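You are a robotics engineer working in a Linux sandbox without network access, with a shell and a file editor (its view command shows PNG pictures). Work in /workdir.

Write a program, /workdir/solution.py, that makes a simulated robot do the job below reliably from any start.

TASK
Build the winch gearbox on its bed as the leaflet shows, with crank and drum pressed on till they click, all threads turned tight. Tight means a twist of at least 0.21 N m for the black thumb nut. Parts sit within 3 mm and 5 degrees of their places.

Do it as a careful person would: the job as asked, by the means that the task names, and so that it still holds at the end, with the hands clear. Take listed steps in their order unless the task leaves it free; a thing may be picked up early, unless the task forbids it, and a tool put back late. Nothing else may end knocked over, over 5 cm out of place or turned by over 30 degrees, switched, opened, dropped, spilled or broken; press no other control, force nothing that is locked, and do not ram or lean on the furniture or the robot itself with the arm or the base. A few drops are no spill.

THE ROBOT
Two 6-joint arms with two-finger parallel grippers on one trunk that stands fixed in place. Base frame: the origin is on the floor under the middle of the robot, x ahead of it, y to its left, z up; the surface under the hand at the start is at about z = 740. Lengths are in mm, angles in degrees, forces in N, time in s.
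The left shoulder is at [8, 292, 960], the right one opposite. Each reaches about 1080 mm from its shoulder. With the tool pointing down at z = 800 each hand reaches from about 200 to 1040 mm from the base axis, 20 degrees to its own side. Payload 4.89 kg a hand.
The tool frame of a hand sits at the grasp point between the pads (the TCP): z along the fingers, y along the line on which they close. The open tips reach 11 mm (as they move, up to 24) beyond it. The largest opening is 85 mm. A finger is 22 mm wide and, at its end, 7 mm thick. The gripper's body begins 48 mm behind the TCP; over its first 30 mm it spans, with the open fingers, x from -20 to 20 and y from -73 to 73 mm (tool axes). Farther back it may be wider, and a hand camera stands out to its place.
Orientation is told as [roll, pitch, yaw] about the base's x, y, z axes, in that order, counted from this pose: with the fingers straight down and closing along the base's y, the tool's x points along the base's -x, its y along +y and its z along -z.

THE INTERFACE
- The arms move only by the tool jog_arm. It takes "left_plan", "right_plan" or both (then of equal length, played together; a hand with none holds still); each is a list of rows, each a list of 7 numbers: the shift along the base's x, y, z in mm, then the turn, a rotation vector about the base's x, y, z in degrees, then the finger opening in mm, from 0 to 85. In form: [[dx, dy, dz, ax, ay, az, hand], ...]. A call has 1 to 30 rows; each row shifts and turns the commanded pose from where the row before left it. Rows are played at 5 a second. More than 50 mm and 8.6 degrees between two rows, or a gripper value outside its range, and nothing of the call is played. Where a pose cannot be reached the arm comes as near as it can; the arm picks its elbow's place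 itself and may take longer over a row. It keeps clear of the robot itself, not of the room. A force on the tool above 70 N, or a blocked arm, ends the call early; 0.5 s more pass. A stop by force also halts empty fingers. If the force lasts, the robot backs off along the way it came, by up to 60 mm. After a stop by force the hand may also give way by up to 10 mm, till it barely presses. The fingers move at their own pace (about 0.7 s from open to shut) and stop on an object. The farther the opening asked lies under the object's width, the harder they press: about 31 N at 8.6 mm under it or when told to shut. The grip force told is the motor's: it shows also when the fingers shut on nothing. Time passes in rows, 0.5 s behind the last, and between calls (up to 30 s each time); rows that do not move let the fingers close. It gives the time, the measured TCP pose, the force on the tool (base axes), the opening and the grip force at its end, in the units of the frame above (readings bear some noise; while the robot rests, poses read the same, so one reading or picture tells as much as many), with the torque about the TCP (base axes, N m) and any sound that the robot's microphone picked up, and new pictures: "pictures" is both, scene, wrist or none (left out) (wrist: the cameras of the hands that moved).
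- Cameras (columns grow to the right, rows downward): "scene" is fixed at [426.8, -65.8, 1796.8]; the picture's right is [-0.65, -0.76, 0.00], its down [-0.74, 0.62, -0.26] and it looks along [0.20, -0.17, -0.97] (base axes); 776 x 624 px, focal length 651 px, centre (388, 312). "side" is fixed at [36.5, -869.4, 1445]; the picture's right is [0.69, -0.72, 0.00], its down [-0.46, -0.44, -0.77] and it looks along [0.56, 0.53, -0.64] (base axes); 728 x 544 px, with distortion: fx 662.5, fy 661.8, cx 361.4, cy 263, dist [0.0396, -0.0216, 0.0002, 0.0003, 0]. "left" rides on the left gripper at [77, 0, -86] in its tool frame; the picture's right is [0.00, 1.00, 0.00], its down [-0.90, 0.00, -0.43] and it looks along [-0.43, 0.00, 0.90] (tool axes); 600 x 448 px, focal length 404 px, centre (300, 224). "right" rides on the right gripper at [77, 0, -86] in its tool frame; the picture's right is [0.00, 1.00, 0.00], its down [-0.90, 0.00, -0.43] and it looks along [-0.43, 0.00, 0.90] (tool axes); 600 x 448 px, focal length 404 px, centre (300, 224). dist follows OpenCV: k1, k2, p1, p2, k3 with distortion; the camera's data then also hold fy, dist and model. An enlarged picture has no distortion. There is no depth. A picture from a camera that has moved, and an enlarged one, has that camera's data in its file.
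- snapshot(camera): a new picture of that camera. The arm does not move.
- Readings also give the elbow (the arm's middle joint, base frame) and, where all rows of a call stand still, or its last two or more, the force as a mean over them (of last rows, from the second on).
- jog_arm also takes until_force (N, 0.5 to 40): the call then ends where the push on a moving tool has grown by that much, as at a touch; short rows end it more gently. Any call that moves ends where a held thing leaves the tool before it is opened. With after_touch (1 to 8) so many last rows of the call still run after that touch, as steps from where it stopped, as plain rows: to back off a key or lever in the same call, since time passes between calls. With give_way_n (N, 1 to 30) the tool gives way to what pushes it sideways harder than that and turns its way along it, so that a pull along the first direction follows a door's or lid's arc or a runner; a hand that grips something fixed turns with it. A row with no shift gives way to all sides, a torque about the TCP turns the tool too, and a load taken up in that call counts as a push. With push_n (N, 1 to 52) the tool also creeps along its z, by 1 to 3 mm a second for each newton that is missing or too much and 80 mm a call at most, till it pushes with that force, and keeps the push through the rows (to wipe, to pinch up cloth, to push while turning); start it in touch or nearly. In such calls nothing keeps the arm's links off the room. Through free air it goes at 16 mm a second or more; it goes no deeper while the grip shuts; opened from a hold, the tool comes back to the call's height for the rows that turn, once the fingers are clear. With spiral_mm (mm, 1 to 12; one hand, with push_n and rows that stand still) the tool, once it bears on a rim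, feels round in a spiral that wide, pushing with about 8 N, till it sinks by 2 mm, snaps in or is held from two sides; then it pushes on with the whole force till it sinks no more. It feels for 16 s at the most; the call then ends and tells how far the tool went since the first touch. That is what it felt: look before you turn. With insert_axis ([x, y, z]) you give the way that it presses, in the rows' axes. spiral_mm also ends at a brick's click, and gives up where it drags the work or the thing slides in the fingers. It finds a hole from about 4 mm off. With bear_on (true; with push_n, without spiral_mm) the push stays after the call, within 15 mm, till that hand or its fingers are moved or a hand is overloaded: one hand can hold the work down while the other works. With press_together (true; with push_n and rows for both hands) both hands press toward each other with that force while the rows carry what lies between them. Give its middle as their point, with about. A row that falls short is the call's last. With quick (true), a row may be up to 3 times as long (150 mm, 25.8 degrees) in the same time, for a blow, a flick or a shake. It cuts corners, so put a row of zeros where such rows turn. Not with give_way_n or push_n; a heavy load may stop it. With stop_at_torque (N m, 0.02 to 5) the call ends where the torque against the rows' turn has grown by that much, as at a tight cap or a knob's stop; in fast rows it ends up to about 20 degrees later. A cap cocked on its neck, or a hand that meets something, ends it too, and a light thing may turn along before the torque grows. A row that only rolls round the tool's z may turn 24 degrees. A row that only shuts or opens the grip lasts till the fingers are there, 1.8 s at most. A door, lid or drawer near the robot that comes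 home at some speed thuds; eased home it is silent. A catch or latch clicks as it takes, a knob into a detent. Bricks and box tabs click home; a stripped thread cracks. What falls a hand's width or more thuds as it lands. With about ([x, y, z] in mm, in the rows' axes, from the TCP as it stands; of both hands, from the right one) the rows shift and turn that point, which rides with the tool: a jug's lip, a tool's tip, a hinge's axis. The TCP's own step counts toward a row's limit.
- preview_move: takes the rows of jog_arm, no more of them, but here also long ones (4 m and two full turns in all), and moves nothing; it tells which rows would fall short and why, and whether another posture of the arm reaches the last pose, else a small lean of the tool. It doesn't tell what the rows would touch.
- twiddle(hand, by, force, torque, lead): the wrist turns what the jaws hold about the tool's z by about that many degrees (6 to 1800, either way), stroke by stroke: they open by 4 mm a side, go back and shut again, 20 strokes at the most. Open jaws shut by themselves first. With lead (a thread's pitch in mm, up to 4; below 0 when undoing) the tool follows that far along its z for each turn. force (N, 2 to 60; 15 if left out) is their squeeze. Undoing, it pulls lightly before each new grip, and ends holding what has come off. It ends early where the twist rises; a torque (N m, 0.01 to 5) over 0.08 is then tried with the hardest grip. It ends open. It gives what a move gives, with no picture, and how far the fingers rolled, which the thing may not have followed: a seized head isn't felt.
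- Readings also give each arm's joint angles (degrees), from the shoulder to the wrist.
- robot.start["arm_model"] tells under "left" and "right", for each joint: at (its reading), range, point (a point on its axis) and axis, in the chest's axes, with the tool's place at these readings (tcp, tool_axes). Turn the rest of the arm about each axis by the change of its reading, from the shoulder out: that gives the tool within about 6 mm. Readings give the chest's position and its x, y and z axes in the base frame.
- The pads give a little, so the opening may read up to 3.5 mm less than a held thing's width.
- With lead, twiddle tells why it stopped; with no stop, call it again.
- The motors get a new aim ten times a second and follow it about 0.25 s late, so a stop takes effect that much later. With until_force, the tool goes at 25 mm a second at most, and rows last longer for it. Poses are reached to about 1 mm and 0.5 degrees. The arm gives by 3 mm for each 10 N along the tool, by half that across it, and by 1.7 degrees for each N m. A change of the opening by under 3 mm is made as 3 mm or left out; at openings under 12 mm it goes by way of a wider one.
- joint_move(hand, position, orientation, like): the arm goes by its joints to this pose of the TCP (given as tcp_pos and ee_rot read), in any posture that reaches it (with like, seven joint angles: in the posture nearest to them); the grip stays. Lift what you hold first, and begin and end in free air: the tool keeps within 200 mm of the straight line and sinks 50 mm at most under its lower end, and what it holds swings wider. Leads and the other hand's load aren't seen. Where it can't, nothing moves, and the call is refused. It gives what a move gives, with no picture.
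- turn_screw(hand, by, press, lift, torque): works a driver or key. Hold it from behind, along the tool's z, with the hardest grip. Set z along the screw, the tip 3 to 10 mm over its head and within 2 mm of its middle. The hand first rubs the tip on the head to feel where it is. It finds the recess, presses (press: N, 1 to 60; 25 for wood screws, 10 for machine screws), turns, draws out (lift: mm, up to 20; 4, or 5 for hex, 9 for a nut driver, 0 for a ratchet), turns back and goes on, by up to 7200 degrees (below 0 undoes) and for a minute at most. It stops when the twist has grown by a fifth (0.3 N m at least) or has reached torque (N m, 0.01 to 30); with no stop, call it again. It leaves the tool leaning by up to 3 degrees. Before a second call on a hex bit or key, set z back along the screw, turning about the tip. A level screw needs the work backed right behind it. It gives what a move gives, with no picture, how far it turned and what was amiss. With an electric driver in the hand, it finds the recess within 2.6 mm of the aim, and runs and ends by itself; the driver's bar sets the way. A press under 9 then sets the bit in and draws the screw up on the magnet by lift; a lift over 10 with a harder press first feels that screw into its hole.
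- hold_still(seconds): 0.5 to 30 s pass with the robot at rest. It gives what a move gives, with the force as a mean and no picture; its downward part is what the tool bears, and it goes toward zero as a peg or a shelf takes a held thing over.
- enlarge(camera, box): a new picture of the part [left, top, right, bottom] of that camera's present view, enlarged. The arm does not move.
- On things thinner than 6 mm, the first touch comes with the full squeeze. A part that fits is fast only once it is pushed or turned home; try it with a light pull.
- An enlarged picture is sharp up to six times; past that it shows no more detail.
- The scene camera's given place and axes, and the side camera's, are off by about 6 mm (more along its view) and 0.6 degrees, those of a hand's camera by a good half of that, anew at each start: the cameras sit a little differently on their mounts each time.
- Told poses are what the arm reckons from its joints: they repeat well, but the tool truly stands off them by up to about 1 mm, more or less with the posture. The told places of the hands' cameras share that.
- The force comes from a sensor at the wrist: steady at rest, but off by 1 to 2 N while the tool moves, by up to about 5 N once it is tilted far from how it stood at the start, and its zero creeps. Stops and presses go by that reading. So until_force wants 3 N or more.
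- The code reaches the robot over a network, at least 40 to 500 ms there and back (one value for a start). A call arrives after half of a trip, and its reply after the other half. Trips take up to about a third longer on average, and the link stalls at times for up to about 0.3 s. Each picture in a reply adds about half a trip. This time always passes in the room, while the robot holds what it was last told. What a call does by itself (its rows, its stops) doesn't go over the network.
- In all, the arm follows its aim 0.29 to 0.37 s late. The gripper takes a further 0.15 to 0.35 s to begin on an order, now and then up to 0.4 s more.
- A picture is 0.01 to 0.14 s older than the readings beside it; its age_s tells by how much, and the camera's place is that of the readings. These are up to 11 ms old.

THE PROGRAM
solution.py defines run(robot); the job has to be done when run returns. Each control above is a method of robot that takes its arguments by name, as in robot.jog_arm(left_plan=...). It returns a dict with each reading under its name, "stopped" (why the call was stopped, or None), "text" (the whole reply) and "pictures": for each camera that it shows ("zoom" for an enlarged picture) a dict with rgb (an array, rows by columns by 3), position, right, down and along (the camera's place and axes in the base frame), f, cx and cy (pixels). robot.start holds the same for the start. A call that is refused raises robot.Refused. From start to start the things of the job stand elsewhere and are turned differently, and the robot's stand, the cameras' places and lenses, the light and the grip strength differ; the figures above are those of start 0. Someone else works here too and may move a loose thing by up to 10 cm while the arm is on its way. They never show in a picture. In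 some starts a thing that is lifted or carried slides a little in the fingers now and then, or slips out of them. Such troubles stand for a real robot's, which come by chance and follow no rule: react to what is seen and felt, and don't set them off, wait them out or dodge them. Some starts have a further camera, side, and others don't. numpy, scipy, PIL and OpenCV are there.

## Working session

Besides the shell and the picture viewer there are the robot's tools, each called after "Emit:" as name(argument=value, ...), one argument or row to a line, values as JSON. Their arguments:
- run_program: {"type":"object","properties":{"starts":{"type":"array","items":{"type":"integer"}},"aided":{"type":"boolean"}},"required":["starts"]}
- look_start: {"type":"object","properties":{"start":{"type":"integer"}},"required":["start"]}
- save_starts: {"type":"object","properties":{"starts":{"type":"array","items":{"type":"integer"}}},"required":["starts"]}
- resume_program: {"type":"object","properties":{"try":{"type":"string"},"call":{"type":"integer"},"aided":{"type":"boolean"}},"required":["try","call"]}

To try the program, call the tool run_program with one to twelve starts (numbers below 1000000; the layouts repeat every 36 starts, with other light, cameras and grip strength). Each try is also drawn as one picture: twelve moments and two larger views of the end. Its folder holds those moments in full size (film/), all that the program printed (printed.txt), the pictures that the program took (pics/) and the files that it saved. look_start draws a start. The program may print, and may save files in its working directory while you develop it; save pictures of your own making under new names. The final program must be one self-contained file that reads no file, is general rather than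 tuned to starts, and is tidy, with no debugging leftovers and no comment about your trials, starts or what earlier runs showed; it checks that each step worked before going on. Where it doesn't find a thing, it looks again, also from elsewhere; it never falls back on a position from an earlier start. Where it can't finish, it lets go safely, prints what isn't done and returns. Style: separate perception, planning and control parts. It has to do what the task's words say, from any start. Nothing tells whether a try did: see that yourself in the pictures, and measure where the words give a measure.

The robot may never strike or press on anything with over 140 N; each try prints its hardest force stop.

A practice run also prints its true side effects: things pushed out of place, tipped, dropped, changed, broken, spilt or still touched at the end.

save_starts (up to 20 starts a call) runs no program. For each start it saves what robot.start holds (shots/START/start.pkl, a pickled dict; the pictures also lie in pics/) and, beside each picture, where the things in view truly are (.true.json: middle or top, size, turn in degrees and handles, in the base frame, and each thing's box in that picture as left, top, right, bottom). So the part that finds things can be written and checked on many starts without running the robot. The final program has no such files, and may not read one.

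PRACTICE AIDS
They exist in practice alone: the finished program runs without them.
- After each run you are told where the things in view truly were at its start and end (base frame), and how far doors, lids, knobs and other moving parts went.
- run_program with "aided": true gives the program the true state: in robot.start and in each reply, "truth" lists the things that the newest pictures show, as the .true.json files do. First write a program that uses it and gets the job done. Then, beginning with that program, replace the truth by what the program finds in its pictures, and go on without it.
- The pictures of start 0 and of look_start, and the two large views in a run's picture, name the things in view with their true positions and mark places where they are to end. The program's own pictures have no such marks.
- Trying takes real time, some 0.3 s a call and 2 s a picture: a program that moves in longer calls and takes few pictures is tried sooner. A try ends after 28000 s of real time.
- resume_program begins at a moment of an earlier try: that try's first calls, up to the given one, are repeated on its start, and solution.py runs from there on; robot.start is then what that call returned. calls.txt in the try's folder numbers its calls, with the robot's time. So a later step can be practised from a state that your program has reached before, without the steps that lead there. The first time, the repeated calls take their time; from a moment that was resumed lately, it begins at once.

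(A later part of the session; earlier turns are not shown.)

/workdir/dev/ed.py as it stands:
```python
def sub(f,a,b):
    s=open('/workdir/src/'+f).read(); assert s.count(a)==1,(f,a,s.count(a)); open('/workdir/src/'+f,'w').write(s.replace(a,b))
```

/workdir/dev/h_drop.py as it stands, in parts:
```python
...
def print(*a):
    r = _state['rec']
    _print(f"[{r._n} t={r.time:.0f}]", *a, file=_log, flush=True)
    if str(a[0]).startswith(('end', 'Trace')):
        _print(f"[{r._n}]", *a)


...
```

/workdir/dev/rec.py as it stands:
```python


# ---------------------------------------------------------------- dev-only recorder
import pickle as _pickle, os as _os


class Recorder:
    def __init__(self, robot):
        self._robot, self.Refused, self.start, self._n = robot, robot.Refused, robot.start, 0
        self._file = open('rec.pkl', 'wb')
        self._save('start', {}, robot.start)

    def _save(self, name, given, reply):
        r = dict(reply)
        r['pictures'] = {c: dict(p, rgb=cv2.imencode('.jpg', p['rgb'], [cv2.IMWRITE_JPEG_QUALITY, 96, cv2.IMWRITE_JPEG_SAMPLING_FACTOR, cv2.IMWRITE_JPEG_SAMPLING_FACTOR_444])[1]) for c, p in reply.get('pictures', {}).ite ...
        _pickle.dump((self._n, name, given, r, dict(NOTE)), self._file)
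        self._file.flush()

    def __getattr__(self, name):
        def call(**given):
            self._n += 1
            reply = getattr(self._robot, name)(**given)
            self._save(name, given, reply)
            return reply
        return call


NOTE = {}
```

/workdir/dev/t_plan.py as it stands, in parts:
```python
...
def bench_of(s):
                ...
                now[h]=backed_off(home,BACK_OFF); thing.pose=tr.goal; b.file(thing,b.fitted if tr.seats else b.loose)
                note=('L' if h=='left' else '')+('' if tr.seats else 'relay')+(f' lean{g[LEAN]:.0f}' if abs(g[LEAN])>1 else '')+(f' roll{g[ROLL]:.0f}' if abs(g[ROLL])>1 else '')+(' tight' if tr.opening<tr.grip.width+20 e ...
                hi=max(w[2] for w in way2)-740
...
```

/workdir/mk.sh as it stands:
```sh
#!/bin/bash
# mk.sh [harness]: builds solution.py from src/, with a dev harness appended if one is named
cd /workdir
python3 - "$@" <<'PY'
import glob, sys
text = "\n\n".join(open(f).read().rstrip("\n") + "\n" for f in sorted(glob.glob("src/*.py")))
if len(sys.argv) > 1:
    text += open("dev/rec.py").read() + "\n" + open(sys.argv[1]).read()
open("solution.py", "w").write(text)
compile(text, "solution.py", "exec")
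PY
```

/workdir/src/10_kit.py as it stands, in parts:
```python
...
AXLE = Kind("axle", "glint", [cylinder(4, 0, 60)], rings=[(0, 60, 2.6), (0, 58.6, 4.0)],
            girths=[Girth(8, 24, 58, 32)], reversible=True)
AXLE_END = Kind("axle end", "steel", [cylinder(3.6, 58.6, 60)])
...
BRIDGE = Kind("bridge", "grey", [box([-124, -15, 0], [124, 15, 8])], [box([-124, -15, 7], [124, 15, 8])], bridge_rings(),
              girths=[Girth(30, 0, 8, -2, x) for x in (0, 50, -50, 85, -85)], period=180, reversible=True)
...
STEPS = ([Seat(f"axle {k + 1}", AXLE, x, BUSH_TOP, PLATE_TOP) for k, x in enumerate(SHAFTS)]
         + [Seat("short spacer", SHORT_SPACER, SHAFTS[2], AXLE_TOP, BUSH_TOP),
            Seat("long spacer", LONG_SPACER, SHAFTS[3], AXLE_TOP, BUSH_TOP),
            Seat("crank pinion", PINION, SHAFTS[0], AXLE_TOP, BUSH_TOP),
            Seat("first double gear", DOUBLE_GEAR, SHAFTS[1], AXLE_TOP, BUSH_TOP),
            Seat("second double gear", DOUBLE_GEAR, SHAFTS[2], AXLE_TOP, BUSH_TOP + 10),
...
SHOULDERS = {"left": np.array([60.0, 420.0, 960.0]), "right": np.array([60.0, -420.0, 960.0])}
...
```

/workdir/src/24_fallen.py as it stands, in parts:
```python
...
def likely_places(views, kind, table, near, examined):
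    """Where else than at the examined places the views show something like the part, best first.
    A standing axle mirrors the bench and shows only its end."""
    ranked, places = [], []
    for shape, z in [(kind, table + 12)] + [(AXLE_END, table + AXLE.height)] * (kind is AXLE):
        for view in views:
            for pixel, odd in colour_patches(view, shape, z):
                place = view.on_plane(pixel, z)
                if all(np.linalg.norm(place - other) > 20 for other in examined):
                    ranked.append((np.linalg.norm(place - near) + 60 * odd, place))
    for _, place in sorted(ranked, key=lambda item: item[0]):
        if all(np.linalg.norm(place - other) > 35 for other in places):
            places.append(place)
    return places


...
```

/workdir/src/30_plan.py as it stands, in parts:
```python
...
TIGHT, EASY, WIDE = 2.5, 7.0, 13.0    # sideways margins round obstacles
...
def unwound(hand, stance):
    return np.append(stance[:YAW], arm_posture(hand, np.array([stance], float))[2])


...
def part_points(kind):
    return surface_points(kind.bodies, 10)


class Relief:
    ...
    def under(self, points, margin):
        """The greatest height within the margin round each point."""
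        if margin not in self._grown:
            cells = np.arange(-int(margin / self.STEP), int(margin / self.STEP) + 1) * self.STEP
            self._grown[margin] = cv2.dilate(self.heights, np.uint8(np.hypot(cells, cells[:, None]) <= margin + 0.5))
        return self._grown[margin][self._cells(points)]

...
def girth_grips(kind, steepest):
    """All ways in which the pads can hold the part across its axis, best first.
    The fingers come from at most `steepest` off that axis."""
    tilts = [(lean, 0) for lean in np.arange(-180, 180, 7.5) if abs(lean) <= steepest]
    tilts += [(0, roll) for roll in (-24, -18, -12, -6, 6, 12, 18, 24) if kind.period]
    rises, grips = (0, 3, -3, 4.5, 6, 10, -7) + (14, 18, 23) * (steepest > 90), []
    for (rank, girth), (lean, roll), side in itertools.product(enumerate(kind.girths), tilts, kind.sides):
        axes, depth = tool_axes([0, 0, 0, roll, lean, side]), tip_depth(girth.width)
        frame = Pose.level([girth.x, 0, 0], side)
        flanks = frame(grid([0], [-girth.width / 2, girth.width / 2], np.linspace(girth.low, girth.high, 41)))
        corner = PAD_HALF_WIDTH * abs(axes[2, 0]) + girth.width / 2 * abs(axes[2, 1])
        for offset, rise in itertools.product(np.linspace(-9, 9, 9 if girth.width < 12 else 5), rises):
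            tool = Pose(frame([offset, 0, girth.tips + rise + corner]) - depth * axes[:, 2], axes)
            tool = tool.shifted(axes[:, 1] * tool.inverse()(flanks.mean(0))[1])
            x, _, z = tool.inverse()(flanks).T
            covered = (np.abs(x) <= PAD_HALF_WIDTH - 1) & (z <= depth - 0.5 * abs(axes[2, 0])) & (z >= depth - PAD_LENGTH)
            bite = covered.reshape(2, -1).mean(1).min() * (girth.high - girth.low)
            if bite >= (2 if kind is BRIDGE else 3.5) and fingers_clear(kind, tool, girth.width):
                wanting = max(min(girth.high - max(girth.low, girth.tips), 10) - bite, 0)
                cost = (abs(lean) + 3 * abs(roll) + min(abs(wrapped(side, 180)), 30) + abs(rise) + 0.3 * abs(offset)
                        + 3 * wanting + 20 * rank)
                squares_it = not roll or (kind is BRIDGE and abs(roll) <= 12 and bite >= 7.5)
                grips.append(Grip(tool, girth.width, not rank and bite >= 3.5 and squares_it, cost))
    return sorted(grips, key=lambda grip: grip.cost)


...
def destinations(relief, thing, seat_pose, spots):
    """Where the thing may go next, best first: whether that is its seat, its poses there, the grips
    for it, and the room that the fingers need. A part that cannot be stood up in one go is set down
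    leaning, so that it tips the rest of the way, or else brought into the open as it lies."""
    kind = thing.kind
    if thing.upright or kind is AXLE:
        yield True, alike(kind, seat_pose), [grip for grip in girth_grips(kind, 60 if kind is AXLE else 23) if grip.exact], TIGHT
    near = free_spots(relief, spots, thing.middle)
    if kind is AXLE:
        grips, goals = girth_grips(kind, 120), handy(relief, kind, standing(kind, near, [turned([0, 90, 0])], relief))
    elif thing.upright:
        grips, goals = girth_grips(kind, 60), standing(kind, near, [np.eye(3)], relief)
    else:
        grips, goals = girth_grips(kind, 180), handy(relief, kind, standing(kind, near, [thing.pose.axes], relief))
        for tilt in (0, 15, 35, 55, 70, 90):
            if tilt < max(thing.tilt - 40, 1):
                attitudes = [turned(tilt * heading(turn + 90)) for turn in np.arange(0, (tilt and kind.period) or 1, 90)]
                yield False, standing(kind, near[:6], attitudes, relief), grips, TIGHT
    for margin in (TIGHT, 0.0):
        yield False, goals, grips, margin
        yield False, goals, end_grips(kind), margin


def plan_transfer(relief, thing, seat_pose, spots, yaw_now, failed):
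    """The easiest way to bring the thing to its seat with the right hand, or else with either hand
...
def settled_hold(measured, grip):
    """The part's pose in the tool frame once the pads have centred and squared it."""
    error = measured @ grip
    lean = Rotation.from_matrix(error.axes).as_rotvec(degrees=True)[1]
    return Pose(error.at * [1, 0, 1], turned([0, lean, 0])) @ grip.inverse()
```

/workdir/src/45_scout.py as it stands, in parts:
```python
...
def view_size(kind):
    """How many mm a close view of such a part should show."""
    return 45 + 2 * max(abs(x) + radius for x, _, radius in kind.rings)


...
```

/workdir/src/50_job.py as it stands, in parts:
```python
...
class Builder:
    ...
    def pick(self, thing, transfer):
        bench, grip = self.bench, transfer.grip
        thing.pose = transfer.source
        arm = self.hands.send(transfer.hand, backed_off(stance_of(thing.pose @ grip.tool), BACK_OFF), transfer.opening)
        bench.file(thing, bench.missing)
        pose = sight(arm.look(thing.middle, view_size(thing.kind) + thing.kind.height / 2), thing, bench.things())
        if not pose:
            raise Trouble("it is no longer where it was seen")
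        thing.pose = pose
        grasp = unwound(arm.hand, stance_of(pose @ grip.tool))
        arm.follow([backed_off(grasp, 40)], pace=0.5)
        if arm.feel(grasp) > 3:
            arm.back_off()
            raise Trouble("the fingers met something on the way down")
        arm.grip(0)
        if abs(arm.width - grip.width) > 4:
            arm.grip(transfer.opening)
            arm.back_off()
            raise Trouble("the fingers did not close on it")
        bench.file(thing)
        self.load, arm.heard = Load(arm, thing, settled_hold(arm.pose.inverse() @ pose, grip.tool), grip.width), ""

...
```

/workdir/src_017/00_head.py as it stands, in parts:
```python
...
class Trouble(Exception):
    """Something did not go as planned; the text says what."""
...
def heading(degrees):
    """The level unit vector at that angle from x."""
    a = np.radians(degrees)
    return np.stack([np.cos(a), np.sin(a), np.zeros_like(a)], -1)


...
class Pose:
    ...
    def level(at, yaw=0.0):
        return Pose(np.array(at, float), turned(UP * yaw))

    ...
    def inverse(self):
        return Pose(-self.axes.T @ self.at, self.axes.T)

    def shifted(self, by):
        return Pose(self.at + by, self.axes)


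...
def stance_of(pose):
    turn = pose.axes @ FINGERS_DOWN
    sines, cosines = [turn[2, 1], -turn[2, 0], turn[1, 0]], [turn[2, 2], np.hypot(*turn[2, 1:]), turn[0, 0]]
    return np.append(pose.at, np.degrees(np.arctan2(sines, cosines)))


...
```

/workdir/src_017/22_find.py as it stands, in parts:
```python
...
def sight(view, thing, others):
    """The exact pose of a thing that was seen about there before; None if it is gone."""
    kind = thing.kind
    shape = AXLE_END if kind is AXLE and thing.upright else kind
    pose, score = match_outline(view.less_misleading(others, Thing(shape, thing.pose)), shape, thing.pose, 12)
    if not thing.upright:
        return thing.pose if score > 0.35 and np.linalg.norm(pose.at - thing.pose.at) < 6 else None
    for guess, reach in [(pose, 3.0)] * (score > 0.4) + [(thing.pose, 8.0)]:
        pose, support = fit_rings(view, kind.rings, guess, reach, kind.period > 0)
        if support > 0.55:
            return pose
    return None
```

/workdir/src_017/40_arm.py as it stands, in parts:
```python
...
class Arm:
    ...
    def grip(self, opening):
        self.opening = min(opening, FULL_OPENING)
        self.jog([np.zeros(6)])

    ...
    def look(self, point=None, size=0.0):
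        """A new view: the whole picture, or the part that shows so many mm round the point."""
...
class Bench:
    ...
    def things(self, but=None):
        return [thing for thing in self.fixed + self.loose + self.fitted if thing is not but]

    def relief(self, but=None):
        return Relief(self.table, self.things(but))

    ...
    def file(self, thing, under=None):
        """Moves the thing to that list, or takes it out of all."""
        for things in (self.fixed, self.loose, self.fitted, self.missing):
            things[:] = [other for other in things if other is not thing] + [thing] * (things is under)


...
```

```bash
cd /workdir/dev && python3 - <<'E'
from ed import sub
sub('22_find.py','''    """The exact pose of a thing that was seen about there before; None if it is gone."""
    kind = thing.kind
    shape = AXLE_END if kind is AXLE and thing.upright else kind
''','''    """The exact pose of a standing thing that was seen about there before; None if it is gone."""
    kind = thing.kind
    shape = AXLE_END if kind is AXLE else kind
''')
sub('22_find.py','''    if not thing.upright:
        return thing.pose if score > 0.35 and np.linalg.norm(pose.at - thing.pose.at) < 6 else None
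''','')
sub('24_fallen.py','''    for view in views:
        pose = sight(view, thing, others)''','''    for view in views if thing.upright else ():
        pose = sight(view, thing, others)''')
sub('50_job.py','''        pose = sight(arm.look(thing.middle, view_size(thing.kind) + thing.kind.height / 2), thing, bench.things())
        if not pose:
            raise Trouble("it is no longer where it was seen")
        thing.pose = pose
        grasp = unwound(arm.hand, stance_of(pose @ grip.tool))
''','''        if thing.upright:
            pose = sight(arm.look(thing.middle, view_size(thing.kind) + thing.kind.height / 2), thing, bench.things())
            if not pose:
                raise Trouble("it is no longer where it was seen")
            thing.pose = pose
        grasp = unwound(arm.hand, stance_of(thing.pose @ grip.tool))
''')
sub('50_job.py','settled_hold(arm.pose.inverse() @ pose, grip.tool)','settled_hold(arm.pose.inverse() @ thing.pose, grip.tool)')
sub('30_plan.py','''abs(rise) + 0.3 * abs(offset)
                        + 3 * wanting + 20 * rank)''','''abs(rise) + offset ** 2 / 4
                        + 3 * wanting + 20 * rank)''')
E
cat > t_moved.py <<'E'
from t_plan import *
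from multiprocessing import Pool
def one(seed):
    rng=np.random.default_rng(seed); s=int(rng.integers(36)); b=bench_of(s); k=int(rng.integers(4,15))
    pick=lambda kind:min([t for t in b.loose if t.kind is kind],key=lambda t:np.linalg.norm(t.middle-SHOULDERS['right']))
    for seat in STEPS[:k]:
        t=pick(seat.kind); t.pose=seat.pose(b.bed,seat.home or seat.rest); b.file(t,b.fitted)
    seat=STEPS[k]; kind=seat.kind; t=pick(kind)
    if kind is BRIDGE: return None
    rel=b.relief(t); p0=t.pose
    for _ in range(50):
        p=(p0@Pose.level([0,0,0],rng.uniform(-15,15))).shifted(heading(rng.uniform(0,360))*rng.uniform(40,100))
        if rel.under(p(part_points(kind)),WIDE).max()<741 and p.at[0]>b.bed.at[0]-300: break
    else: return None
    t.pose=p; head=f'{seed} L{s} {seat.title} {p0.at.round()}->{p.at.round()}'; out=[]
    for n in range(3):
        tr=plan_transfer(b.relief(t),t,seat.pose(b.bed,seat.rest),b.spots,0,[])
        if not tr: return False,head+f' {out} NOWAY'
        if tr.seats: return True,head+f' {out}'
        t.pose=tr.goal; out.append(tr.hand)
    return False,head+' LOOP'
if __name__=='__main__':
    res=[r for r in Pool(2).map(one,range(int(sys.argv[1]),int(sys.argv[2])),1) if r]
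    for ok,m in res:
        if not ok: print(m)
    print(len(res),sum(r[0] for r in res),sum("'" in r[1] for r in res))
E
time python3 t_moved.py 0 500
```

```text
494 L20 drum [1117. -547.  740.]->[1128. -621.  740.] [] NOWAY
448 447 26
real	1m48.169s
user	3m29.855s
sys	0m0.584s
```

```bash
cd /workdir/dev && sed -i "s|+(' tight' if|+(f' off{np.hypot(*tr.grip.tool(UP*tip_depth(tr.grip.width))[:2]):.0f}' if np.hypot(*tr.grip.tool(UP*tip_depth(tr.grip.width))[:2])>5 else '')+(' tight' if|" t_plan.py && (python3 t_plan.py $(seq 0 17) > /tmp/p1.txt 2>&1 & python3 t_plan.py $(seq 18 35) > /tmp/p2.txt 2>&1; wait); cat /tmp/p1.txt /tmp/p2.txt | grep -v '\[\]' | cut -d' ' -f1,6- | tr -d "'" | cut -c1-260
```

```text
2 max 1.4 [crank pinion: lean-7, drum gear: lean-22]
3 max 1.5 [crank: lean-7 tight]
5 max 1.0 [axle 4: lean7, crank pinion: lean7, second double gear: lean22, bridge: roll12, thumb nut 2: lean-7]
6 max 0.9 [drum: lean22]
7 max 0.9 [axle 4: lean-7, drum gear: lean22, bridge: lean15, crank: lean22]
8 max 1.5 [first double gear: lean-15, second double gear:Lrelay lean-22, bridge: roll-6, crank: rows61]
9 max 1.0 [axle 4: lean-7, long spacer: lean-7, second double gear: lean-7]
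10 max 1.3 [axle 4: lean-7, short spacer: lean-7, second double gear:Lrelay lean-22, drum gear: lean-22, bridge: roll-12, crank: rows77]
11 max 1.2 [crank pinion: lean-15]
12 max 1.1 [axle 3: lean-7, axle 4: lean-7, long spacer: lean-22, first double gear: lean7, second double gear:relay lean38, bridge: roll12 off9]
13 max 1.0 [thumb nut 2: lean7]
14 max 3.2 [short spacer: lean-15, long spacer:relay lean-30, second double gear: lean-15, drum gear:Lrelay lean-22]
16 max 1.0 [crank: lean7]
17 max 0.9 [crank: lean-7]
18 max 6.9 [long spacer:relay lean-30, crank pinion: lean-7, second double gear: lean-15, drum gear:Lrelay lean45, crank: rows72]
20 max 2.9 [short spacer: lean-15, second double gear: lean-7, drum gear: lean-15, bridge: lean-7, drum:relay lean45]
21 max 2.4 [axle 2: lean-7, axle 3: lean-7, axle 4: lean-7, short spacer: lean-7, drum gear:relay lean38, bridge: lean7]
22 max 1.0 [crank pinion: lean-22, second double gear: lean-7, crank: rows73]
23 max 1.1 [crank pinion: lean-7]
25 max 2.5 [crank pinion:relay lean-30]
26 max 12.2 [second double gear: lean7, drum gear: lean22, crank:relay lean30, crank: rows72]
27 max 0.9 [second double gear: lean-7, drum gear: lean-7]
28 max 1.1 [drum gear: lean-7, crank: rows70]
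29 max 0.9 [crank: rows75]
30 max 1.5 [second double gear: lean-15, drum gear: lean-7, crank: lean-15]
31 max 0.9 [drum gear: lean22, thumb nut 2: lean15, crank: rows59]
32 max 1.5 [short spacer: lean-7, crank pinion: lean-15, second double gear:Lrelay lean-7]
33 max 0.9 [second double gear: lean-22]
34 max 1.4 [second double gear:relay lean-38, drum gear: lean-7]
35 max 0.9 [drum gear: lean-22]
```

```bash
cd /workdir/dev && python3 t_rec.py 016 017 018 2>&1 | grep -E "thumb|drum  |crank  |bridge" | cut -c1-190
```

```text
 186 bridge       from[0, 0, 99] true([1, 0, 65], 0) est -> DONEx1
 216 thumb nut    from[-108, -48, 89] true([-100, -82, 7], 0) est[([-101, -81, 7], 0)] -> DONEx1
 258 thumb nut    from[108, 0, 99] true([109, 0, 83], 0) est -> DONEx1
 279 drum         from[288, 216, 34] true([272, 304, 21], 90) est[([271, 304, 21], 90)] -> stopped in row 7 (right hand): t DONEx1
 298 drum         from[270, 290, 145] true([263, 271, 16], 4) est[([262, 271, 14], 0)] -> DONEx1
 338 crank        from[-57, -52, 57] true([-21, -146, 10], 90) est[([-35, -145, 12], 90)] -> nowayx11 crank end, 1 to do, cpu 101, t 1392x1
 206 thumb nut    from[141, 199, 18] true([204, 179, 7], 0) est[([205, 178, 7], 0)] -> DONEx1
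 248 thumb nut    from[109, 0, 98] true([108, 0, 83], 0) est -> DONEx1
 269 drum         from[57, 0, 99] true([57, 0, 86], 0) est -> DONEx1
 285 crank        from[-6, -79, 18] true([5, -74, 20], 0) est[([-3, -68, 11], 0)] -> DONEx1
 370 thumb nut    from[-109, 0, 95] true([-126, -27, 19], 180) est[] -> notseat DONEx1
 338 thumb nut    from[-7, -179, 19] true([28, -149, 7], 0) est[([27, -150, 7], 0)] -> DONEx1
 380 thumb nut    from[105, -7, 95] true([103, -84, 15], 90) est[([102, -85, 15], 90)] -> notseat the left hand did not get where x10 thumb nut 2, drum, crank end, 3 to do, cpu 56, t 1297x1
 198 thumb nut    from[-16, -118, 18] true([12, -134, 8], 0) est[([12, -133, 7], 0)] -> DONEx1
 240 thumb nut    from[115, 1, 95] true([569, -385, -724], 90) est[] -> notseat thumb nut 2, drum, crank end, 3 to do, cpu 401, t 1250x1
 609 thumb nut    from[-1, -113, 18] true([43, -125, 8], 0) est[([42, -126, 7], 0)] -> DONEx1
 674 drum         from[54, -10, 102] true([57, 0, 87], 0) est[] -> drum, crank end, 2 to do, cpu 159, t 2138x1
 402 bridge       from[0, 6, 95] true([-7, 78, 4], 180) est[([-8, 78, 4], 0)] -> notseat DONEx1
 442 thumb nut    from[-91, -62, 71] true([-81, -100, 7], 0) est[([-81, -100, 7], 0)] -> DONEx1
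 485 thumb nut    from[60, -99, 42] true([26, -89, 7], 0) est[([26, -89, 7], 0)] -> DONEx1
 544 crank        from[129, -100, 19] true([116, -86, 17], 37) est[([129, -88, 16], 34)] -> DONEx1
 314 bridge       from[-1, 8, 94] true([-5, 84, 4], 180) est[([-3, 84, 4], 0)] -> notseat DONEx1
 399 drum         from[57, 0, 95] true([78, 72, 14], 180) est[([78, 73, 14], 180)] -> notseat gone DONEx1
 502 crank        from[42, -96, 25] true([122, -92, 17], 39) est[([109, -94, 16], 35)] -> no free way for the right hand DONEx1
 235 bridge       from[0, 0, 95] true([15, 71, 10], 156) est[([14, 69, 14], 41)] -> notseat nowayx10 bridge, thumb nut 1, thumb nut 2 end, 5 to do, cpu 75, t 832x1
 417 bridge       from[4, 77, 70] true([6, 120, 16], 0) est[([6, 121, 16], 0)] -> DONEx1
 450 thumb nut    from[83, -125, 17] true([99, -130, 7], 0) est[([100, -129, 7], 0)] -> DONEx1
 492 thumb nut    from[132, 2, 94] true([158, 0, 7], 0) est[([157, 2, 7], 0)] -> DONEx1
 555 crank        from[-50, -65, 22] true([-61, -96, 17], 39) est[([-54, -83, 16], 35)] -> DONEx1
 434 bridge       from[0, 0, 95] true([4, 82, 10], 156) est[([7, 80, 13], 41)] -> notseat nowayx10 bridge, thumb nut 1, thumb nut 2 end, 5 to do, cpu 102, t 1308x1
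 339 bridge       from[-3, 7, 95] true([-16, 57, 10], 26) est[([-17, 59, 15], 43)] -> notseat nowayx10 bridge, thumb nut 1, thumb nut 2 end, 5 to do, cpu 84, t 1090x1
 236 bridge       from[-11, 37, 94] true([-23, 77, 4], 0) est[([-23, 75, 4], 0)] -> notseat DONEx1
```

```bash
cd /workdir && sed -i 's/^SEED, FIRSTS, CHANCE = .*/SEED, FIRSTS, CHANCE = 2, [0, 0, 2, 4, 6, 9], 0.8/' dev/h_drop.py && ./mk.sh dev/h_drop.py
```

```text
(no output)
```

Emit:
run_program(
  starts=[36,39,41,47,48,50,54,56,59,63,68,70],
  aided=true,
)

```text
start 36: the program ran to its end; ended at 1865 s after 614 calls; force stops 0; side effects: none; picture: runs/019_start36/film.png
truly, at the start (base frame, mm): steel axle middle [592.0, -49.0, 775.0], turned -119.0 degrees; steel axle middle [577.0, -75.0, 775.0], turned -119.0 degrees; steel axle middle [563.0, -102.0, 775.0], turned -119.0 degrees; steel axle middle [549.0, -128.0, 775.0], turned -119.0 degrees; short spacer middle [490.0, -681.0, 745.0], turned 144.0 degrees; long spacer middle [570.0, -563.0, 750.0], turned -104.0 degrees; crank pinion middle [823.0, -28.0, 767.0], turned -109.0 degrees; double gear middle [481.0, -206.0, 749.0], turned 157.0 degrees; double gear middle [773.0, -129.0, 749.0], turned -67.0 degrees; drum gear middle [743.0, -33.0, 757.0], turned -11.0 degrees; bearing bridge middle [768.0, -388.0, 756.0], turned -96.0 degrees; black thumb nut middle [500.0, -624.0, 747.0], turned -153.0 degrees; black thumb nut middle [692.0, -736.0, 747.0], turned -21.0 degrees; hand crank middle [518.0, -423.0, 760.0], turned 123.0 degrees; string drum middle [787.0, -590.0, 754.0], turned 1.0 degrees; red thumb nut middle [717.0, 210.0, 855.0], turned -90.0 degrees
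truly, at the end (base frame, mm): steel axle middle [632.0, -407.0, 782.0], turned -124.0 degrees; steel axle middle [632.0, -369.0, 782.0], turned -121.0 degrees; steel axle middle [632.0, -331.0, 782.0], turned -119.0 degrees; steel axle middle [632.0, -293.0, 782.0], turned -119.0 degrees; short spacer middle [632.0, -369.0, 775.0], turned 156.0 degrees; long spacer middle [632.0, -407.0, 780.0], turned -105.0 degrees; crank pinion middle [632.0, -293.0, 798.0], turned -111.0 degrees; double gear middle [632.0, -331.0, 779.0], turned 155.0 degrees; double gear middle [632.0, -369.0, 789.0], turned -69.0 degrees; drum gear middle [632.0, -408.0, 807.0], turned -26.0 degrees; bearing bridge middle [632.0, -350.0, 805.0], turned -90.0 degrees; black thumb nut middle [632.0, -242.0, 816.0], turned 179.0 degrees; black thumb nut middle [634.0, -456.0, 827.0], turned -23.0 degrees; hand crank middle [518.0, -423.0, 760.0], turned 123.0 degrees; string drum middle [787.0, -590.0, 754.0], turned 1.0 degrees; wheel guard middle [717.0, 320.0, 844.0], turned -90.0 degrees
[614] end, 3 to do, cpu 101, t 1864

start 39: the program ran to its end; ended at 2262 s after 710 calls; force stops 0; side effects: none; picture: runs/019_start39/film.png
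truly, at the start (base frame, mm): steel axle middle [492.0, 18.0, 775.0], turned -88.0 degrees; steel axle middle [493.0, -12.0, 775.0], turned -88.0 degrees; steel axle middle [493.0, -42.0, 775.0], turned -88.0 degrees; steel axle middle [494.0, -72.0, 775.0], turned -88.0 degrees; short spacer middle [592.0, -622.0, 745.0], turned -163.0 degrees; long spacer middle [685.0, -399.0, 750.0], turned 100.0 degrees; crank pinion middle [307.0, -28.0, 767.0], turned 54.0 degrees; double gear middle [583.0, -48.0, 749.0], turned -6.0 degrees; double gear middle [607.0, 51.0, 749.0], turned -72.0 degrees; drum gear middle [706.0, 35.0, 757.0], turned -23.0 degrees; bearing bridge middle [651.0, -248.0, 756.0], turned -87.0 degrees; black thumb nut middle [398.0, -297.0, 747.0], turned 1.0 degrees; black thumb nut middle [412.0, -235.0, 747.0], turned 24.0 degrees; hand crank middle [592.0, -302.0, 760.0], turned -99.0 degrees; string drum middle [533.0, -503.0, 754.0], turned 141.0 degrees; red thumb nut middle [617.0, 310.0, 855.0], turned -90.0 degrees
truly, at the end (base frame, mm): steel axle middle [532.0, -307.0, 782.0], turned -86.0 degrees; steel axle middle [532.0, -269.0, 782.0], turned -82.0 degrees; steel axle middle [532.0, -231.0, 782.0], turned -92.0 degrees; steel axle middle [532.0, -193.0, 782.0], turned -87.0 degrees; short spacer middle [532.0, -269.0, 775.0], turned -124.0 degrees; long spacer middle [532.0, -307.0, 780.0], turned 103.0 degrees; crank pinion middle [532.0, -192.0, 797.0], turned 110.0 degrees; double gear middle [532.0, -231.0, 779.0], turned -81.0 degrees; double gear middle [533.0, -269.0, 789.0], turned -74.0 degrees; drum gear middle [533.0, -307.0, 807.0], turned -29.0 degrees; bearing bridge middle [532.0, -250.0, 805.0], turned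 -90.0 degrees; black thumb nut middle [532.0, -358.0, 816.0], turned -87.0 degrees; black thumb nut middle [532.0, -142.0, 816.0], turned 2.0 degrees; hand crank middle [746.0, -475.0, 750.0], turned -159.0 degrees; string drum middle [533.0, -307.0, 825.0], turned 142.0 degrees; red thumb nut middle [617.0, 530.0, 855.0], turned -90.0 degrees
[710] end, 1 to do, cpu 307, t 2262

start 41: the program ran to its end; ended at 1466 s after 445 calls; force stops 0; side effects: none; picture: runs/019_start41/film.png
truly, at the start (base frame, mm): steel axle middle [852.0, 30.0, 775.0], turned -90.0 degrees; steel axle middle [852.0, 0.0, 775.0], turned -90.0 degrees; steel axle middle [852.0, -30.0, 775.0], turned -90.0 degrees; steel axle middle [852.0, -60.0, 775.0], turned -90.0 degrees; short spacer middle [956.0, -589.0, 745.0], turned 46.0 degrees; long spacer middle [762.0, -149.0, 750.0], turned -158.0 degrees; crank pinion middle [799.0, 150.0, 767.0], turned 9.0 degrees; double gear middle [784.0, 39.0, 749.0], turned 89.0 degrees; double gear middle [982.0, -32.0, 749.0], turned 95.0 degrees; drum gear middle [762.0, -76.0, 757.0], turned -132.0 degrees; bearing bridge middle [1000.0, -238.0, 756.0], turned -96.0 degrees; black thumb nut middle [962.0, -647.0, 747.0], turned -155.0 degrees; black thumb nut middle [799.0, -429.0, 747.0], turned 57.0 degrees; hand crank middle [820.0, -279.0, 760.0], turned 17.0 degrees; string drum middle [892.0, -502.0, 754.0], turned 75.0 degrees; axle block middle [852.0, -15.0, 751.0], turned -90.0 degrees
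truly, at the end (base frame, mm): steel axle middle [882.0, -307.0, 782.0], turned -90.0 degrees; steel axle middle [882.0, -269.0, 782.0], turned -79.0 degrees; steel axle middle [882.0, -231.0, 782.0], turned -90.0 degrees; steel axle middle [882.0, -193.0, 782.0], turned -77.0 degrees; short spacer middle [882.0, -269.0, 775.0], turned 82.0 degrees; long spacer middle [882.0, -307.0, 780.0], turned -143.0 degrees; crank pinion middle [882.0, -193.0, 797.0], turned 25.0 degrees; double gear middle [882.0, -230.0, 779.0], turned 85.0 degrees; double gear middle [882.0, -269.0, 789.0], turned 133.0 degrees; drum gear middle [882.0, -307.0, 807.0], turned -131.0 degrees; bearing bridge middle [882.0, -250.0, 805.0], turned -90.0 degrees; black thumb nut middle [882.0, -358.0, 816.0], turned -169.0 degrees; black thumb nut middle [882.0, -142.0, 816.0], turned 34.0 degrees; hand crank middle [882.0, -203.0, 831.0], turned -89.0 degrees; string drum middle [882.0, -307.0, 825.0], turned 73.0 degrees
[445] end, 0 to do, cpu 74, t 1466

start 47: the program ran to its end; ended at 1632 s after 589 calls; force stops 0; side effects: none; picture: runs/019_start47/film.png
truly, at the start (base frame, mm): steel axle middle [792.0, -69.0, 775.0], turned -86.0 degrees; steel axle middle [794.0, -99.0, 775.0], turned -86.0 degrees; steel axle middle [796.0, -129.0, 775.0], turned -86.0 degrees; steel axle middle [798.0, -159.0, 775.0], turned -86.0 degrees; short spacer middle [893.0, -414.0, 745.0], turned -82.0 degrees; long spacer middle [816.0, -641.0, 750.0], turned 173.0 degrees; crank pinion middle [982.0, -125.0, 767.0], turned 122.0 degrees; double gear middle [691.0, -328.0, 749.0], turned -68.0 degrees; double gear middle [878.0, -147.0, 749.0], turned 131.0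 degrees; drum gear middle [867.0, -55.0, 757.0], turned -175.0 degrees; bearing bridge middle [954.0, -300.0, 756.0], turned -90.0 degrees; black thumb nut middle [705.0, -593.0, 747.0], turned -103.0 degrees; black thumb nut middle [930.0, -507.0, 747.0], turned 160.0 degrees; hand crank middle [878.0, -589.0, 760.0], turned -133.0 degrees; string drum middle [655.0, -524.0, 754.0], turned 23.0 degrees; axle block middle [795.0, -114.0, 751.0], turned -86.0 degrees
truly, at the end (base frame, mm): steel axle middle [832.0, -407.0, 782.0], turned 79.0 degrees; steel axle middle [832.0, -369.0, 782.0], turned -96.0 degrees; steel axle middle [832.0, -331.0, 782.0], turned -89.0 degrees; steel axle middle [832.0, -293.0, 782.0], turned -91.0 degrees; short spacer middle [832.0, -369.0, 775.0], turned -161.0 degrees; long spacer middle [832.0, -407.0, 780.0], turned 164.0 degrees; crank pinion middle [832.0, -293.0, 798.0], turned 119.0 degrees; double gear middle [832.0, -330.0, 779.0], turned -66.0 degrees; double gear middle [832.0, -368.0, 789.0], turned 115.0 degrees; drum gear middle [832.0, -407.0, 807.0], turned -177.0 degrees; bearing bridge middle [832.0, -349.0, 805.0], turned -90.0 degrees; black thumb nut middle [832.0, -242.0, 816.0], turned -120.0 degrees; black thumb nut middle [846.0, -495.0, 750.0], turned -173.0 degrees; hand crank middle [878.0, -589.0, 760.0], turned -133.0 degrees; string drum middle [655.0, -524.0, 754.0], turned 23.0 degrees
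[589] end, 3 to do, cpu 89, t 1632

start 48: the program ran to its end; ended at 995 s after 362 calls; force stops 0; side effects: none; picture: runs/019_start48/film.png
truly, at the start (base frame, mm): steel axle middle [840.0, 77.0, 775.0], turned -97.0 degrees; steel axle middle [836.0, 47.0, 775.0], turned -97.0 degrees; steel axle middle [833.0, 17.0, 775.0], turned -97.0 degrees; steel axle middle [829.0, -13.0, 775.0], turned -97.0 degrees; short spacer middle [723.0, -461.0, 745.0], turned -110.0 degrees; long spacer middle [1038.0, -621.0, 750.0], turned 7.0 degrees; crank pinion middle [794.0, -83.0, 767.0], turned -131.0 degrees; double gear middle [909.0, -27.0, 749.0], turned 81.0 degrees; double gear middle [1042.0, -98.0, 749.0], turned -128.0 degrees; drum gear middle [675.0, -86.0, 757.0], turned -87.0 degrees; bearing bridge middle [1000.0, -298.0, 756.0], turned -94.0 degrees; black thumb nut middle [811.0, -254.0, 747.0], turned 14.0 degrees; black thumb nut middle [790.0, -352.0, 747.0], turned -165.0 degrees; hand crank middle [924.0, -554.0, 760.0], turned -81.0 degrees; string drum middle [775.0, -628.0, 754.0], turned -13.0 degrees
truly, at the end (base frame, mm): steel axle middle [882.0, -307.0, 782.0], turned -85.0 degrees; steel axle middle [882.0, -269.0, 782.0], turned -94.0 degrees; steel axle middle [882.0, -231.0, 782.0], turned -87.0 degrees; steel axle middle [882.0, -192.0, 782.0], turned -90.0 degrees; short spacer middle [882.0, -269.0, 775.0], turned -118.0 degrees; long spacer middle [882.0, -307.0, 780.0], turned 83.0 degrees; crank pinion middle [882.0, -192.0, 797.0], turned 144.0 degrees; double gear middle [882.0, -231.0, 779.0], turned 119.0 degrees; double gear middle [883.0, -269.0, 789.0], turned -118.0 degrees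; drum gear middle [882.0, -307.0, 807.0], turned -97.0 degrees; bearing bridge middle [945.0, -262.0, 744.0], turned -89.0 degrees; black thumb nut middle [811.0, -254.0, 747.0], turned 14.0 degrees; black thumb nut middle [790.0, -352.0, 747.0], turned -165.0 degrees; hand crank middle [924.0, -554.0, 760.0], turned -81.0 degrees; string drum middle [775.0, -628.0, 754.0], turned -13.0 degrees
[362] end, 5 to do, cpu 181, t 995

start 50: the program ran to its end; ended at 1403 s after 542 calls; force stops 0; side effects: none; picture: runs/019_start50/film.png
truly, at the start (base frame, mm): steel axle middle [751.0, -48.0, 775.0], turned -115.0 degrees; steel axle middle [739.0, -75.0, 775.0], turned -115.0 degrees; steel axle middle [726.0, -103.0, 775.0], turned -115.0 degrees; steel axle middle [713.0, -130.0, 775.0], turned -115.0 degrees; short spacer middle [1012.0, -333.0, 745.0], turned -107.0 degrees; long spacer middle [1074.0, -541.0, 750.0], turned -94.0 degrees; crank pinion middle [717.0, -266.0, 767.0], turned -25.0 degrees; double gear middle [591.0, 23.0, 749.0], turned -80.0 degrees; double gear middle [989.0, -105.0, 749.0], turned -136.0 degrees; drum gear middle [1021.0, 120.0, 757.0], turned -114.0 degrees; bearing bridge middle [950.0, -301.0, 756.0], turned -83.0 degrees; black thumb nut middle [800.0, -485.0, 747.0], turned -12.0 degrees; black thumb nut middle [677.0, -454.0, 747.0], turned -36.0 degrees; hand crank middle [687.0, -532.0, 760.0], turned -24.0 degrees; string drum middle [870.0, -449.0, 754.0], turned 160.0 degrees; axle block middle [732.0, -89.0, 751.0], turned -115.0 degrees
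truly, at the end (base frame, mm): steel axle middle [832.0, -307.0, 782.0], turned -123.0 degrees; steel axle middle [832.0, -268.0, 782.0], turned 56.0 degrees; steel axle middle [832.0, -231.0, 782.0], turned -123.0 degrees; steel axle middle [832.0, -193.0, 782.0], turned -122.0 degrees; short spacer middle [832.0, -269.0, 775.0], turned -84.0 degrees; long spacer middle [832.0, -307.0, 780.0], turned 36.0 degrees; crank pinion middle [832.0, -193.0, 797.0], turned 50.0 degrees; double gear middle [832.0, -230.0, 779.0], turned -89.0 degrees; double gear middle [832.0, -268.0, 789.0], turned -51.0 degrees; drum gear middle [833.0, -307.0, 807.0], turned -125.0 degrees; bearing bridge middle [950.0, -239.0, 755.0], turned -92.0 degrees; black thumb nut middle [800.0, -485.0, 747.0], turned -12.0 degrees; black thumb nut middle [677.0, -454.0, 747.0], turned -36.0 degrees; hand crank middle [687.0, -532.0, 760.0], turned -24.0 degrees; string drum middle [870.0, -449.0, 754.0], turned 160.0 degrees
[542] end, 5 to do, cpu 157, t 1403

start 54: the program ran to its end; ended at 1784 s after 606 calls; force stops 0; side effects: none; picture: runs/019_start54/film.png
truly, at the start (base frame, mm): steel axle middle [732.0, 10.0, 775.0], turned -73.0 degrees; steel axle middle [740.0, -18.0, 775.0], turned -73.0 degrees; steel axle middle [749.0, -47.0, 775.0], turned -73.0 degrees; steel axle middle [758.0, -76.0, 775.0], turned -73.0 degrees; short spacer middle [927.0, -381.0, 745.0], turned -168.0 degrees; long spacer middle [1080.0, -568.0, 750.0], turned 104.0 degrees; crank pinion middle [875.0, -5.0, 767.0], turned -175.0 degrees; double gear middle [947.0, -42.0, 749.0], turned 11.0 degrees; double gear middle [640.0, -188.0, 749.0], turned 128.0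 degrees; drum gear middle [1069.0, 93.0, 757.0], turned -35.0 degrees; bearing bridge middle [944.0, -216.0, 756.0], turned -77.0 degrees; black thumb nut middle [727.0, -414.0, 747.0], turned 171.0 degrees; black thumb nut middle [839.0, -603.0, 747.0], turned 175.0 degrees; hand crank middle [674.0, -460.0, 760.0], turned 115.0 degrees; string drum middle [709.0, -306.0, 754.0], turned -64.0 degrees; axle block middle [745.0, -33.0, 751.0], turned -73.0 degrees
truly, at the end (base frame, mm): steel axle middle [832.0, -307.0, 782.0], turned -78.0 degrees; steel axle middle [832.0, -269.0, 782.0], turned -78.0 degrees; steel axle middle [832.0, -231.0, 782.0], turned 11.0 degrees; steel axle middle [832.0, -193.0, 782.0], turned 79.0 degrees; short spacer middle [832.0, -269.0, 775.0], turned -175.0 degrees; long spacer middle [832.0, -307.0, 780.0], turned 158.0 degrees; crank pinion middle [833.0, -193.0, 797.0], turned -124.0 degrees; double gear middle [832.0, -269.0, 789.0], turned 47.0 degrees; double gear middle [832.0, -231.0, 779.0], turned 105.0 degrees; drum gear middle [833.0, -307.0, 807.0], turned -49.0 degrees; bearing bridge middle [832.0, -250.0, 805.0], turned -90.0 degrees; black thumb nut middle [832.0, -142.0, 816.0], turned -120.0 degrees; black thumb nut middle [832.0, -358.0, 816.0], turned 152.0 degrees; hand crank middle [833.0, -203.0, 831.0], turned -90.0 degrees; string drum middle [833.0, -307.0, 825.0], turned -74.0 degrees
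[606] end, 0 to do, cpu 131, t 1784

start 56: the program ran to its end; ended at 1218 s after 422 calls; force stops 0; side effects: none; picture: runs/019_start56/film.png
truly, at the start (base frame, mm): steel axle middle [724.0, -56.0, 775.0], turned -101.0 degrees; steel axle middle [718.0, -86.0, 775.0], turned -101.0 degrees; steel axle middle [712.0, -115.0, 775.0], turned -101.0 degrees; steel axle middle [706.0, -145.0, 775.0], turned -101.0 degrees; short spacer middle [1040.0, -510.0, 745.0], turned 91.0 degrees; long spacer middle [823.0, -448.0, 750.0], turned -21.0 degrees; crank pinion middle [621.0, -107.0, 767.0], turned 125.0 degrees; double gear middle [692.0, -291.0, 749.0], turned -179.0 degrees; double gear middle [844.0, 85.0, 749.0], turned 96.0 degrees; drum gear middle [959.0, -48.0, 757.0], turned 9.0 degrees; bearing bridge middle [957.0, -245.0, 756.0], turned -92.0 degrees; black thumb nut middle [698.0, -384.0, 747.0], turned 71.0 degrees; black thumb nut middle [772.0, -468.0, 747.0], turned -147.0 degrees; hand crank middle [622.0, -411.0, 760.0], turned -20.0 degrees; string drum middle [1117.0, -547.0, 754.0], turned -30.0 degrees; axle block middle [715.0, -101.0, 751.0], turned -101.0 degrees
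truly, at the end (base frame, mm): 
[422] end, 5 to do, cpu 191, t 1218

start 59: the program ran to its end; ended at 966 s after 255 calls; force stops 0; side effects: none; picture: runs/019_start59/film.png
truly, at the start (base frame, mm): steel axle middle [609.0, -83.0, 775.0], turned -74.0 degrees; steel axle middle [617.0, -112.0, 775.0], turned -74.0 degrees; steel axle middle [625.0, -141.0, 775.0], turned -74.0 degrees; steel axle middle [633.0, -170.0, 775.0], turned -74.0 degrees; short spacer middle [700.0, -428.0, 745.0], turned 73.0 degrees; long spacer middle [905.0, -443.0, 750.0], turned 81.0 degrees; crank pinion middle [872.0, 41.0, 767.0], turned 3.0 degrees; double gear middle [507.0, -97.0, 749.0], turned 69.0 degrees; double gear middle [865.0, -38.0, 749.0], turned 146.0 degrees; drum gear middle [719.0, 93.0, 757.0], turned 67.0 degrees; bearing bridge middle [820.0, -364.0, 756.0], turned -93.0 degrees; black thumb nut middle [890.0, -587.0, 747.0], turned 145.0 degrees; black thumb nut middle [566.0, -235.0, 747.0], turned -2.0 degrees; hand crank middle [581.0, -436.0, 760.0], turned 132.0 degrees; string drum middle [604.0, -310.0, 754.0], turned -131.0 degrees; red thumb nut middle [817.0, 310.0, 855.0], turned -90.0 degrees
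truly, at the end (base frame, mm): steel axle middle [609.0, -83.0, 775.0], turned -75.0 degrees; steel axle middle [617.0, -112.0, 775.0], turned -75.0 degrees; steel axle middle [676.0, -153.0, 744.0], turned 15.0 degrees; steel axle middle [732.0, -193.0, 782.0], turned 49.0 degrees; short spacer middle [700.0, -428.0, 745.0], turned 73.0 degrees; long spacer middle [905.0, -443.0, 750.0], turned 81.0 degrees; crank pinion middle [872.0, 41.0, 767.0], turned 3.0 degrees; double gear middle [507.0, -97.0, 749.0], turned 69.0 degrees; double gear middle [865.0, -38.0, 749.0], turned 146.0 degrees; drum gear middle [719.0, 93.0, 757.0], turned 67.0 degrees; bearing bridge middle [820.0, -364.0, 756.0], turned -93.0 degrees; black thumb nut middle [890.0, -587.0, 747.0], turned 145.0 degrees; black thumb nut middle [566.0, -235.0, 747.0], turned -2.0 degrees; hand crank middle [581.0, -436.0, 760.0], turned 132.0 degrees; string drum middle [604.0, -310.0, 754.0], turned -131.0 degrees
[255] end, 14 to do, cpu 384, t 966

start 63: the program ran to its end; ended at 1478 s after 452 calls; force stops 0; side effects: none; picture: runs/019_start63/film.png
truly, at the start (base frame, mm): steel axle middle [646.0, 35.0, 775.0], turned -123.0 degrees; steel axle middle [629.0, 10.0, 775.0], turned -123.0 degrees; steel axle middle [613.0, -15.0, 775.0], turned -123.0 degrees; steel axle middle [596.0, -40.0, 775.0], turned -123.0 degrees; short spacer middle [627.0, -283.0, 745.0], turned 52.0 degrees; long spacer middle [680.0, -573.0, 750.0], turned -19.0 degrees; crank pinion middle [631.0, -224.0, 767.0], turned 86.0 degrees; double gear middle [844.0, 102.0, 749.0], turned 23.0 degrees; double gear middle [761.0, -6.0, 749.0], turned -157.0 degrees; drum gear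 middle [883.0, 1.0, 757.0], turned 0.0 degrees; bearing bridge middle [839.0, -237.0, 756.0], turned -91.0 degrees; black thumb nut middle [896.0, -381.0, 747.0], turned 71.0 degrees; black thumb nut middle [893.0, -517.0, 747.0], turned -97.0 degrees; hand crank middle [564.0, -276.0, 760.0], turned 166.0 degrees; string drum middle [776.0, -476.0, 754.0], turned 23.0 degrees; axle block middle [621.0, -3.0, 751.0], turned -123.0 degrees
truly, at the end (base frame, mm): steel axle middle [732.0, -307.0, 782.0], turned -127.0 degrees; steel axle middle [732.0, -269.0, 782.0], turned -123.0 degrees; steel axle middle [732.0, -231.0, 782.0], turned -123.0 degrees; steel axle middle [732.0, -192.0, 782.0], turned -122.0 degrees; short spacer middle [732.0, -269.0, 775.0], turned 61.0 degrees; long spacer middle [732.0, -307.0, 780.0], turned -26.0 degrees; crank pinion middle [732.0, -193.0, 797.0], turned 99.0 degrees; double gear middle [732.0, -269.0, 789.0], turned 60.0 degrees; double gear middle [732.0, -231.0, 779.0], turned -169.0 degrees; drum gear middle [732.0, -307.0, 807.0], turned -3.0 degrees; bearing bridge middle [731.0, -250.0, 805.0], turned -90.0 degrees; black thumb nut middle [732.0, -142.0, 816.0], turned 30.0 degrees; black thumb nut middle [732.0, -358.0, 816.0], turned -118.0 degrees; hand crank middle [732.0, -203.0, 831.0], turned -91.0 degrees; string drum middle [732.0, -307.0, 825.0], turned 19.0 degrees
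[452] end, 0 to do, cpu 98, t 1478

start 68: the program ran to its end; ended at 2379 s after 896 calls; force stops 0; side effects: none; picture: runs/019_start68/film.png
truly, at the start (base frame, mm): steel axle middle [746.0, 9.0, 775.0], turned -87.0 degrees; steel axle middle [747.0, -21.0, 775.0], turned -87.0 degrees; steel axle middle [749.0, -51.0, 775.0], turned -87.0 degrees; steel axle middle [750.0, -81.0, 775.0], turned -87.0 degrees; short spacer middle [975.0, -560.0, 745.0], turned -6.0 degrees; long spacer middle [776.0, -438.0, 750.0], turned -118.0 degrees; crank pinion middle [927.0, -15.0, 767.0], turned -92.0 degrees; double gear middle [649.0, -147.0, 749.0], turned -167.0 degrees; double gear middle [965.0, 159.0, 749.0], turned -100.0 degrees; drum gear middle [823.0, -1.0, 757.0], turned -107.0 degrees; bearing bridge middle [892.0, -209.0, 756.0], turned -77.0 degrees; black thumb nut middle [671.0, -222.0, 747.0], turned 56.0 degrees; black thumb nut middle [784.0, -512.0, 747.0], turned 47.0 degrees; hand crank middle [916.0, -410.0, 760.0], turned -103.0 degrees; string drum middle [870.0, -511.0, 754.0], turned -39.0 degrees; axle block middle [748.0, -36.0, 751.0], turned -87.0 degrees
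truly, at the end (base frame, mm): steel axle middle [782.0, -307.0, 782.0], turned -78.0 degrees; steel axle middle [782.0, -269.0, 782.0], turned 104.0 degrees; steel axle middle [782.0, -193.0, 782.0], turned -93.0 degrees; steel axle middle [782.0, -231.0, 782.0], turned -6.0 degrees; short spacer middle [781.0, -269.0, 775.0], turned -83.0 degrees; long spacer middle [782.0, -307.0, 780.0], turned -119.0 degrees; crank pinion middle [782.0, -193.0, 797.0], turned -10.0 degrees; double gear middle [782.0, -231.0, 779.0], turned 156.0 degrees; double gear middle [782.0, -269.0, 789.0], turned -85.0 degrees; drum gear middle [782.0, -307.0, 807.0], turned -108.0 degrees; bearing bridge middle [782.0, -250.0, 805.0], turned -90.0 degrees; black thumb nut middle [782.0, -142.0, 816.0], turned 3.0 degrees; black thumb nut middle [782.0, -358.0, 816.0], turned 16.0 degrees; hand crank middle [782.0, -203.0, 831.0], turned -90.0 degrees; string drum middle [782.0, -307.0, 825.0], turned -43.0 degrees
[896] end, 0 to do, cpu 177, t 2379

start 70: the program ran to its end; ended at 1671 s after 564 calls; force stops 0; side effects: none; picture: runs/019_start70/film.png
truly, at the start (base frame, mm): steel axle middle [674.0, -93.0, 775.0], turned -125.0 degrees; steel axle middle [657.0, -118.0, 775.0], turned -125.0 degrees; steel axle middle [639.0, -142.0, 775.0], turned -125.0 degrees; steel axle middle [622.0, -167.0, 775.0], turned -125.0 degrees; short spacer middle [599.0, -386.0, 745.0], turned 101.0 degrees; long spacer middle [836.0, -582.0, 750.0], turned -38.0 degrees; crank pinion middle [671.0, -28.0, 767.0], turned 93.0 degrees; double gear middle [687.0, 67.0, 749.0], turned -29.0 degrees; double gear middle [998.0, 32.0, 749.0], turned -171.0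 degrees; drum gear middle [860.0, 68.0, 757.0], turned 89.0 degrees; bearing bridge middle [904.0, -215.0, 756.0], turned -86.0 degrees; black thumb nut middle [870.0, -427.0, 747.0], turned 167.0 degrees; black thumb nut middle [898.0, -527.0, 747.0], turned 15.0 degrees; hand crank middle [772.0, -515.0, 760.0], turned 18.0 degrees; string drum middle [701.0, -405.0, 754.0], turned -76.0 degrees; axle block middle [648.0, -130.0, 751.0], turned -125.0 degrees
truly, at the end (base frame, mm): steel axle middle [782.0, -307.0, 782.0], turned -124.0 degrees; steel axle middle [782.0, -269.0, 782.0], turned -77.0 degrees; steel axle middle [782.0, -231.0, 782.0], turned -122.0 degrees; steel axle middle [782.0, -192.0, 782.0], turned 71.0 degrees; short spacer middle [782.0, -269.0, 775.0], turned 96.0 degrees; long spacer middle [782.0, -307.0, 780.0], turned -36.0 degrees; crank pinion middle [783.0, -192.0, 797.0], turned 88.0 degrees; double gear middle [782.0, -230.0, 779.0], turned -33.0 degrees; double gear middle [783.0, -269.0, 789.0], turned -168.0 degrees; drum gear middle [783.0, -307.0, 807.0], turned 90.0 degrees; bearing bridge middle [782.0, -250.0, 805.0], turned -90.0 degrees; black thumb nut middle [782.0, -142.0, 816.0], turned 159.0 degrees; black thumb nut middle [782.0, -358.0, 816.0], turned -16.0 degrees; hand crank middle [783.0, -202.0, 831.0], turned -89.0 degrees; string drum middle [783.0, -307.0, 825.0], turned -43.0 degrees
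[564] end, 0 to do, cpu 137, t 1671
```

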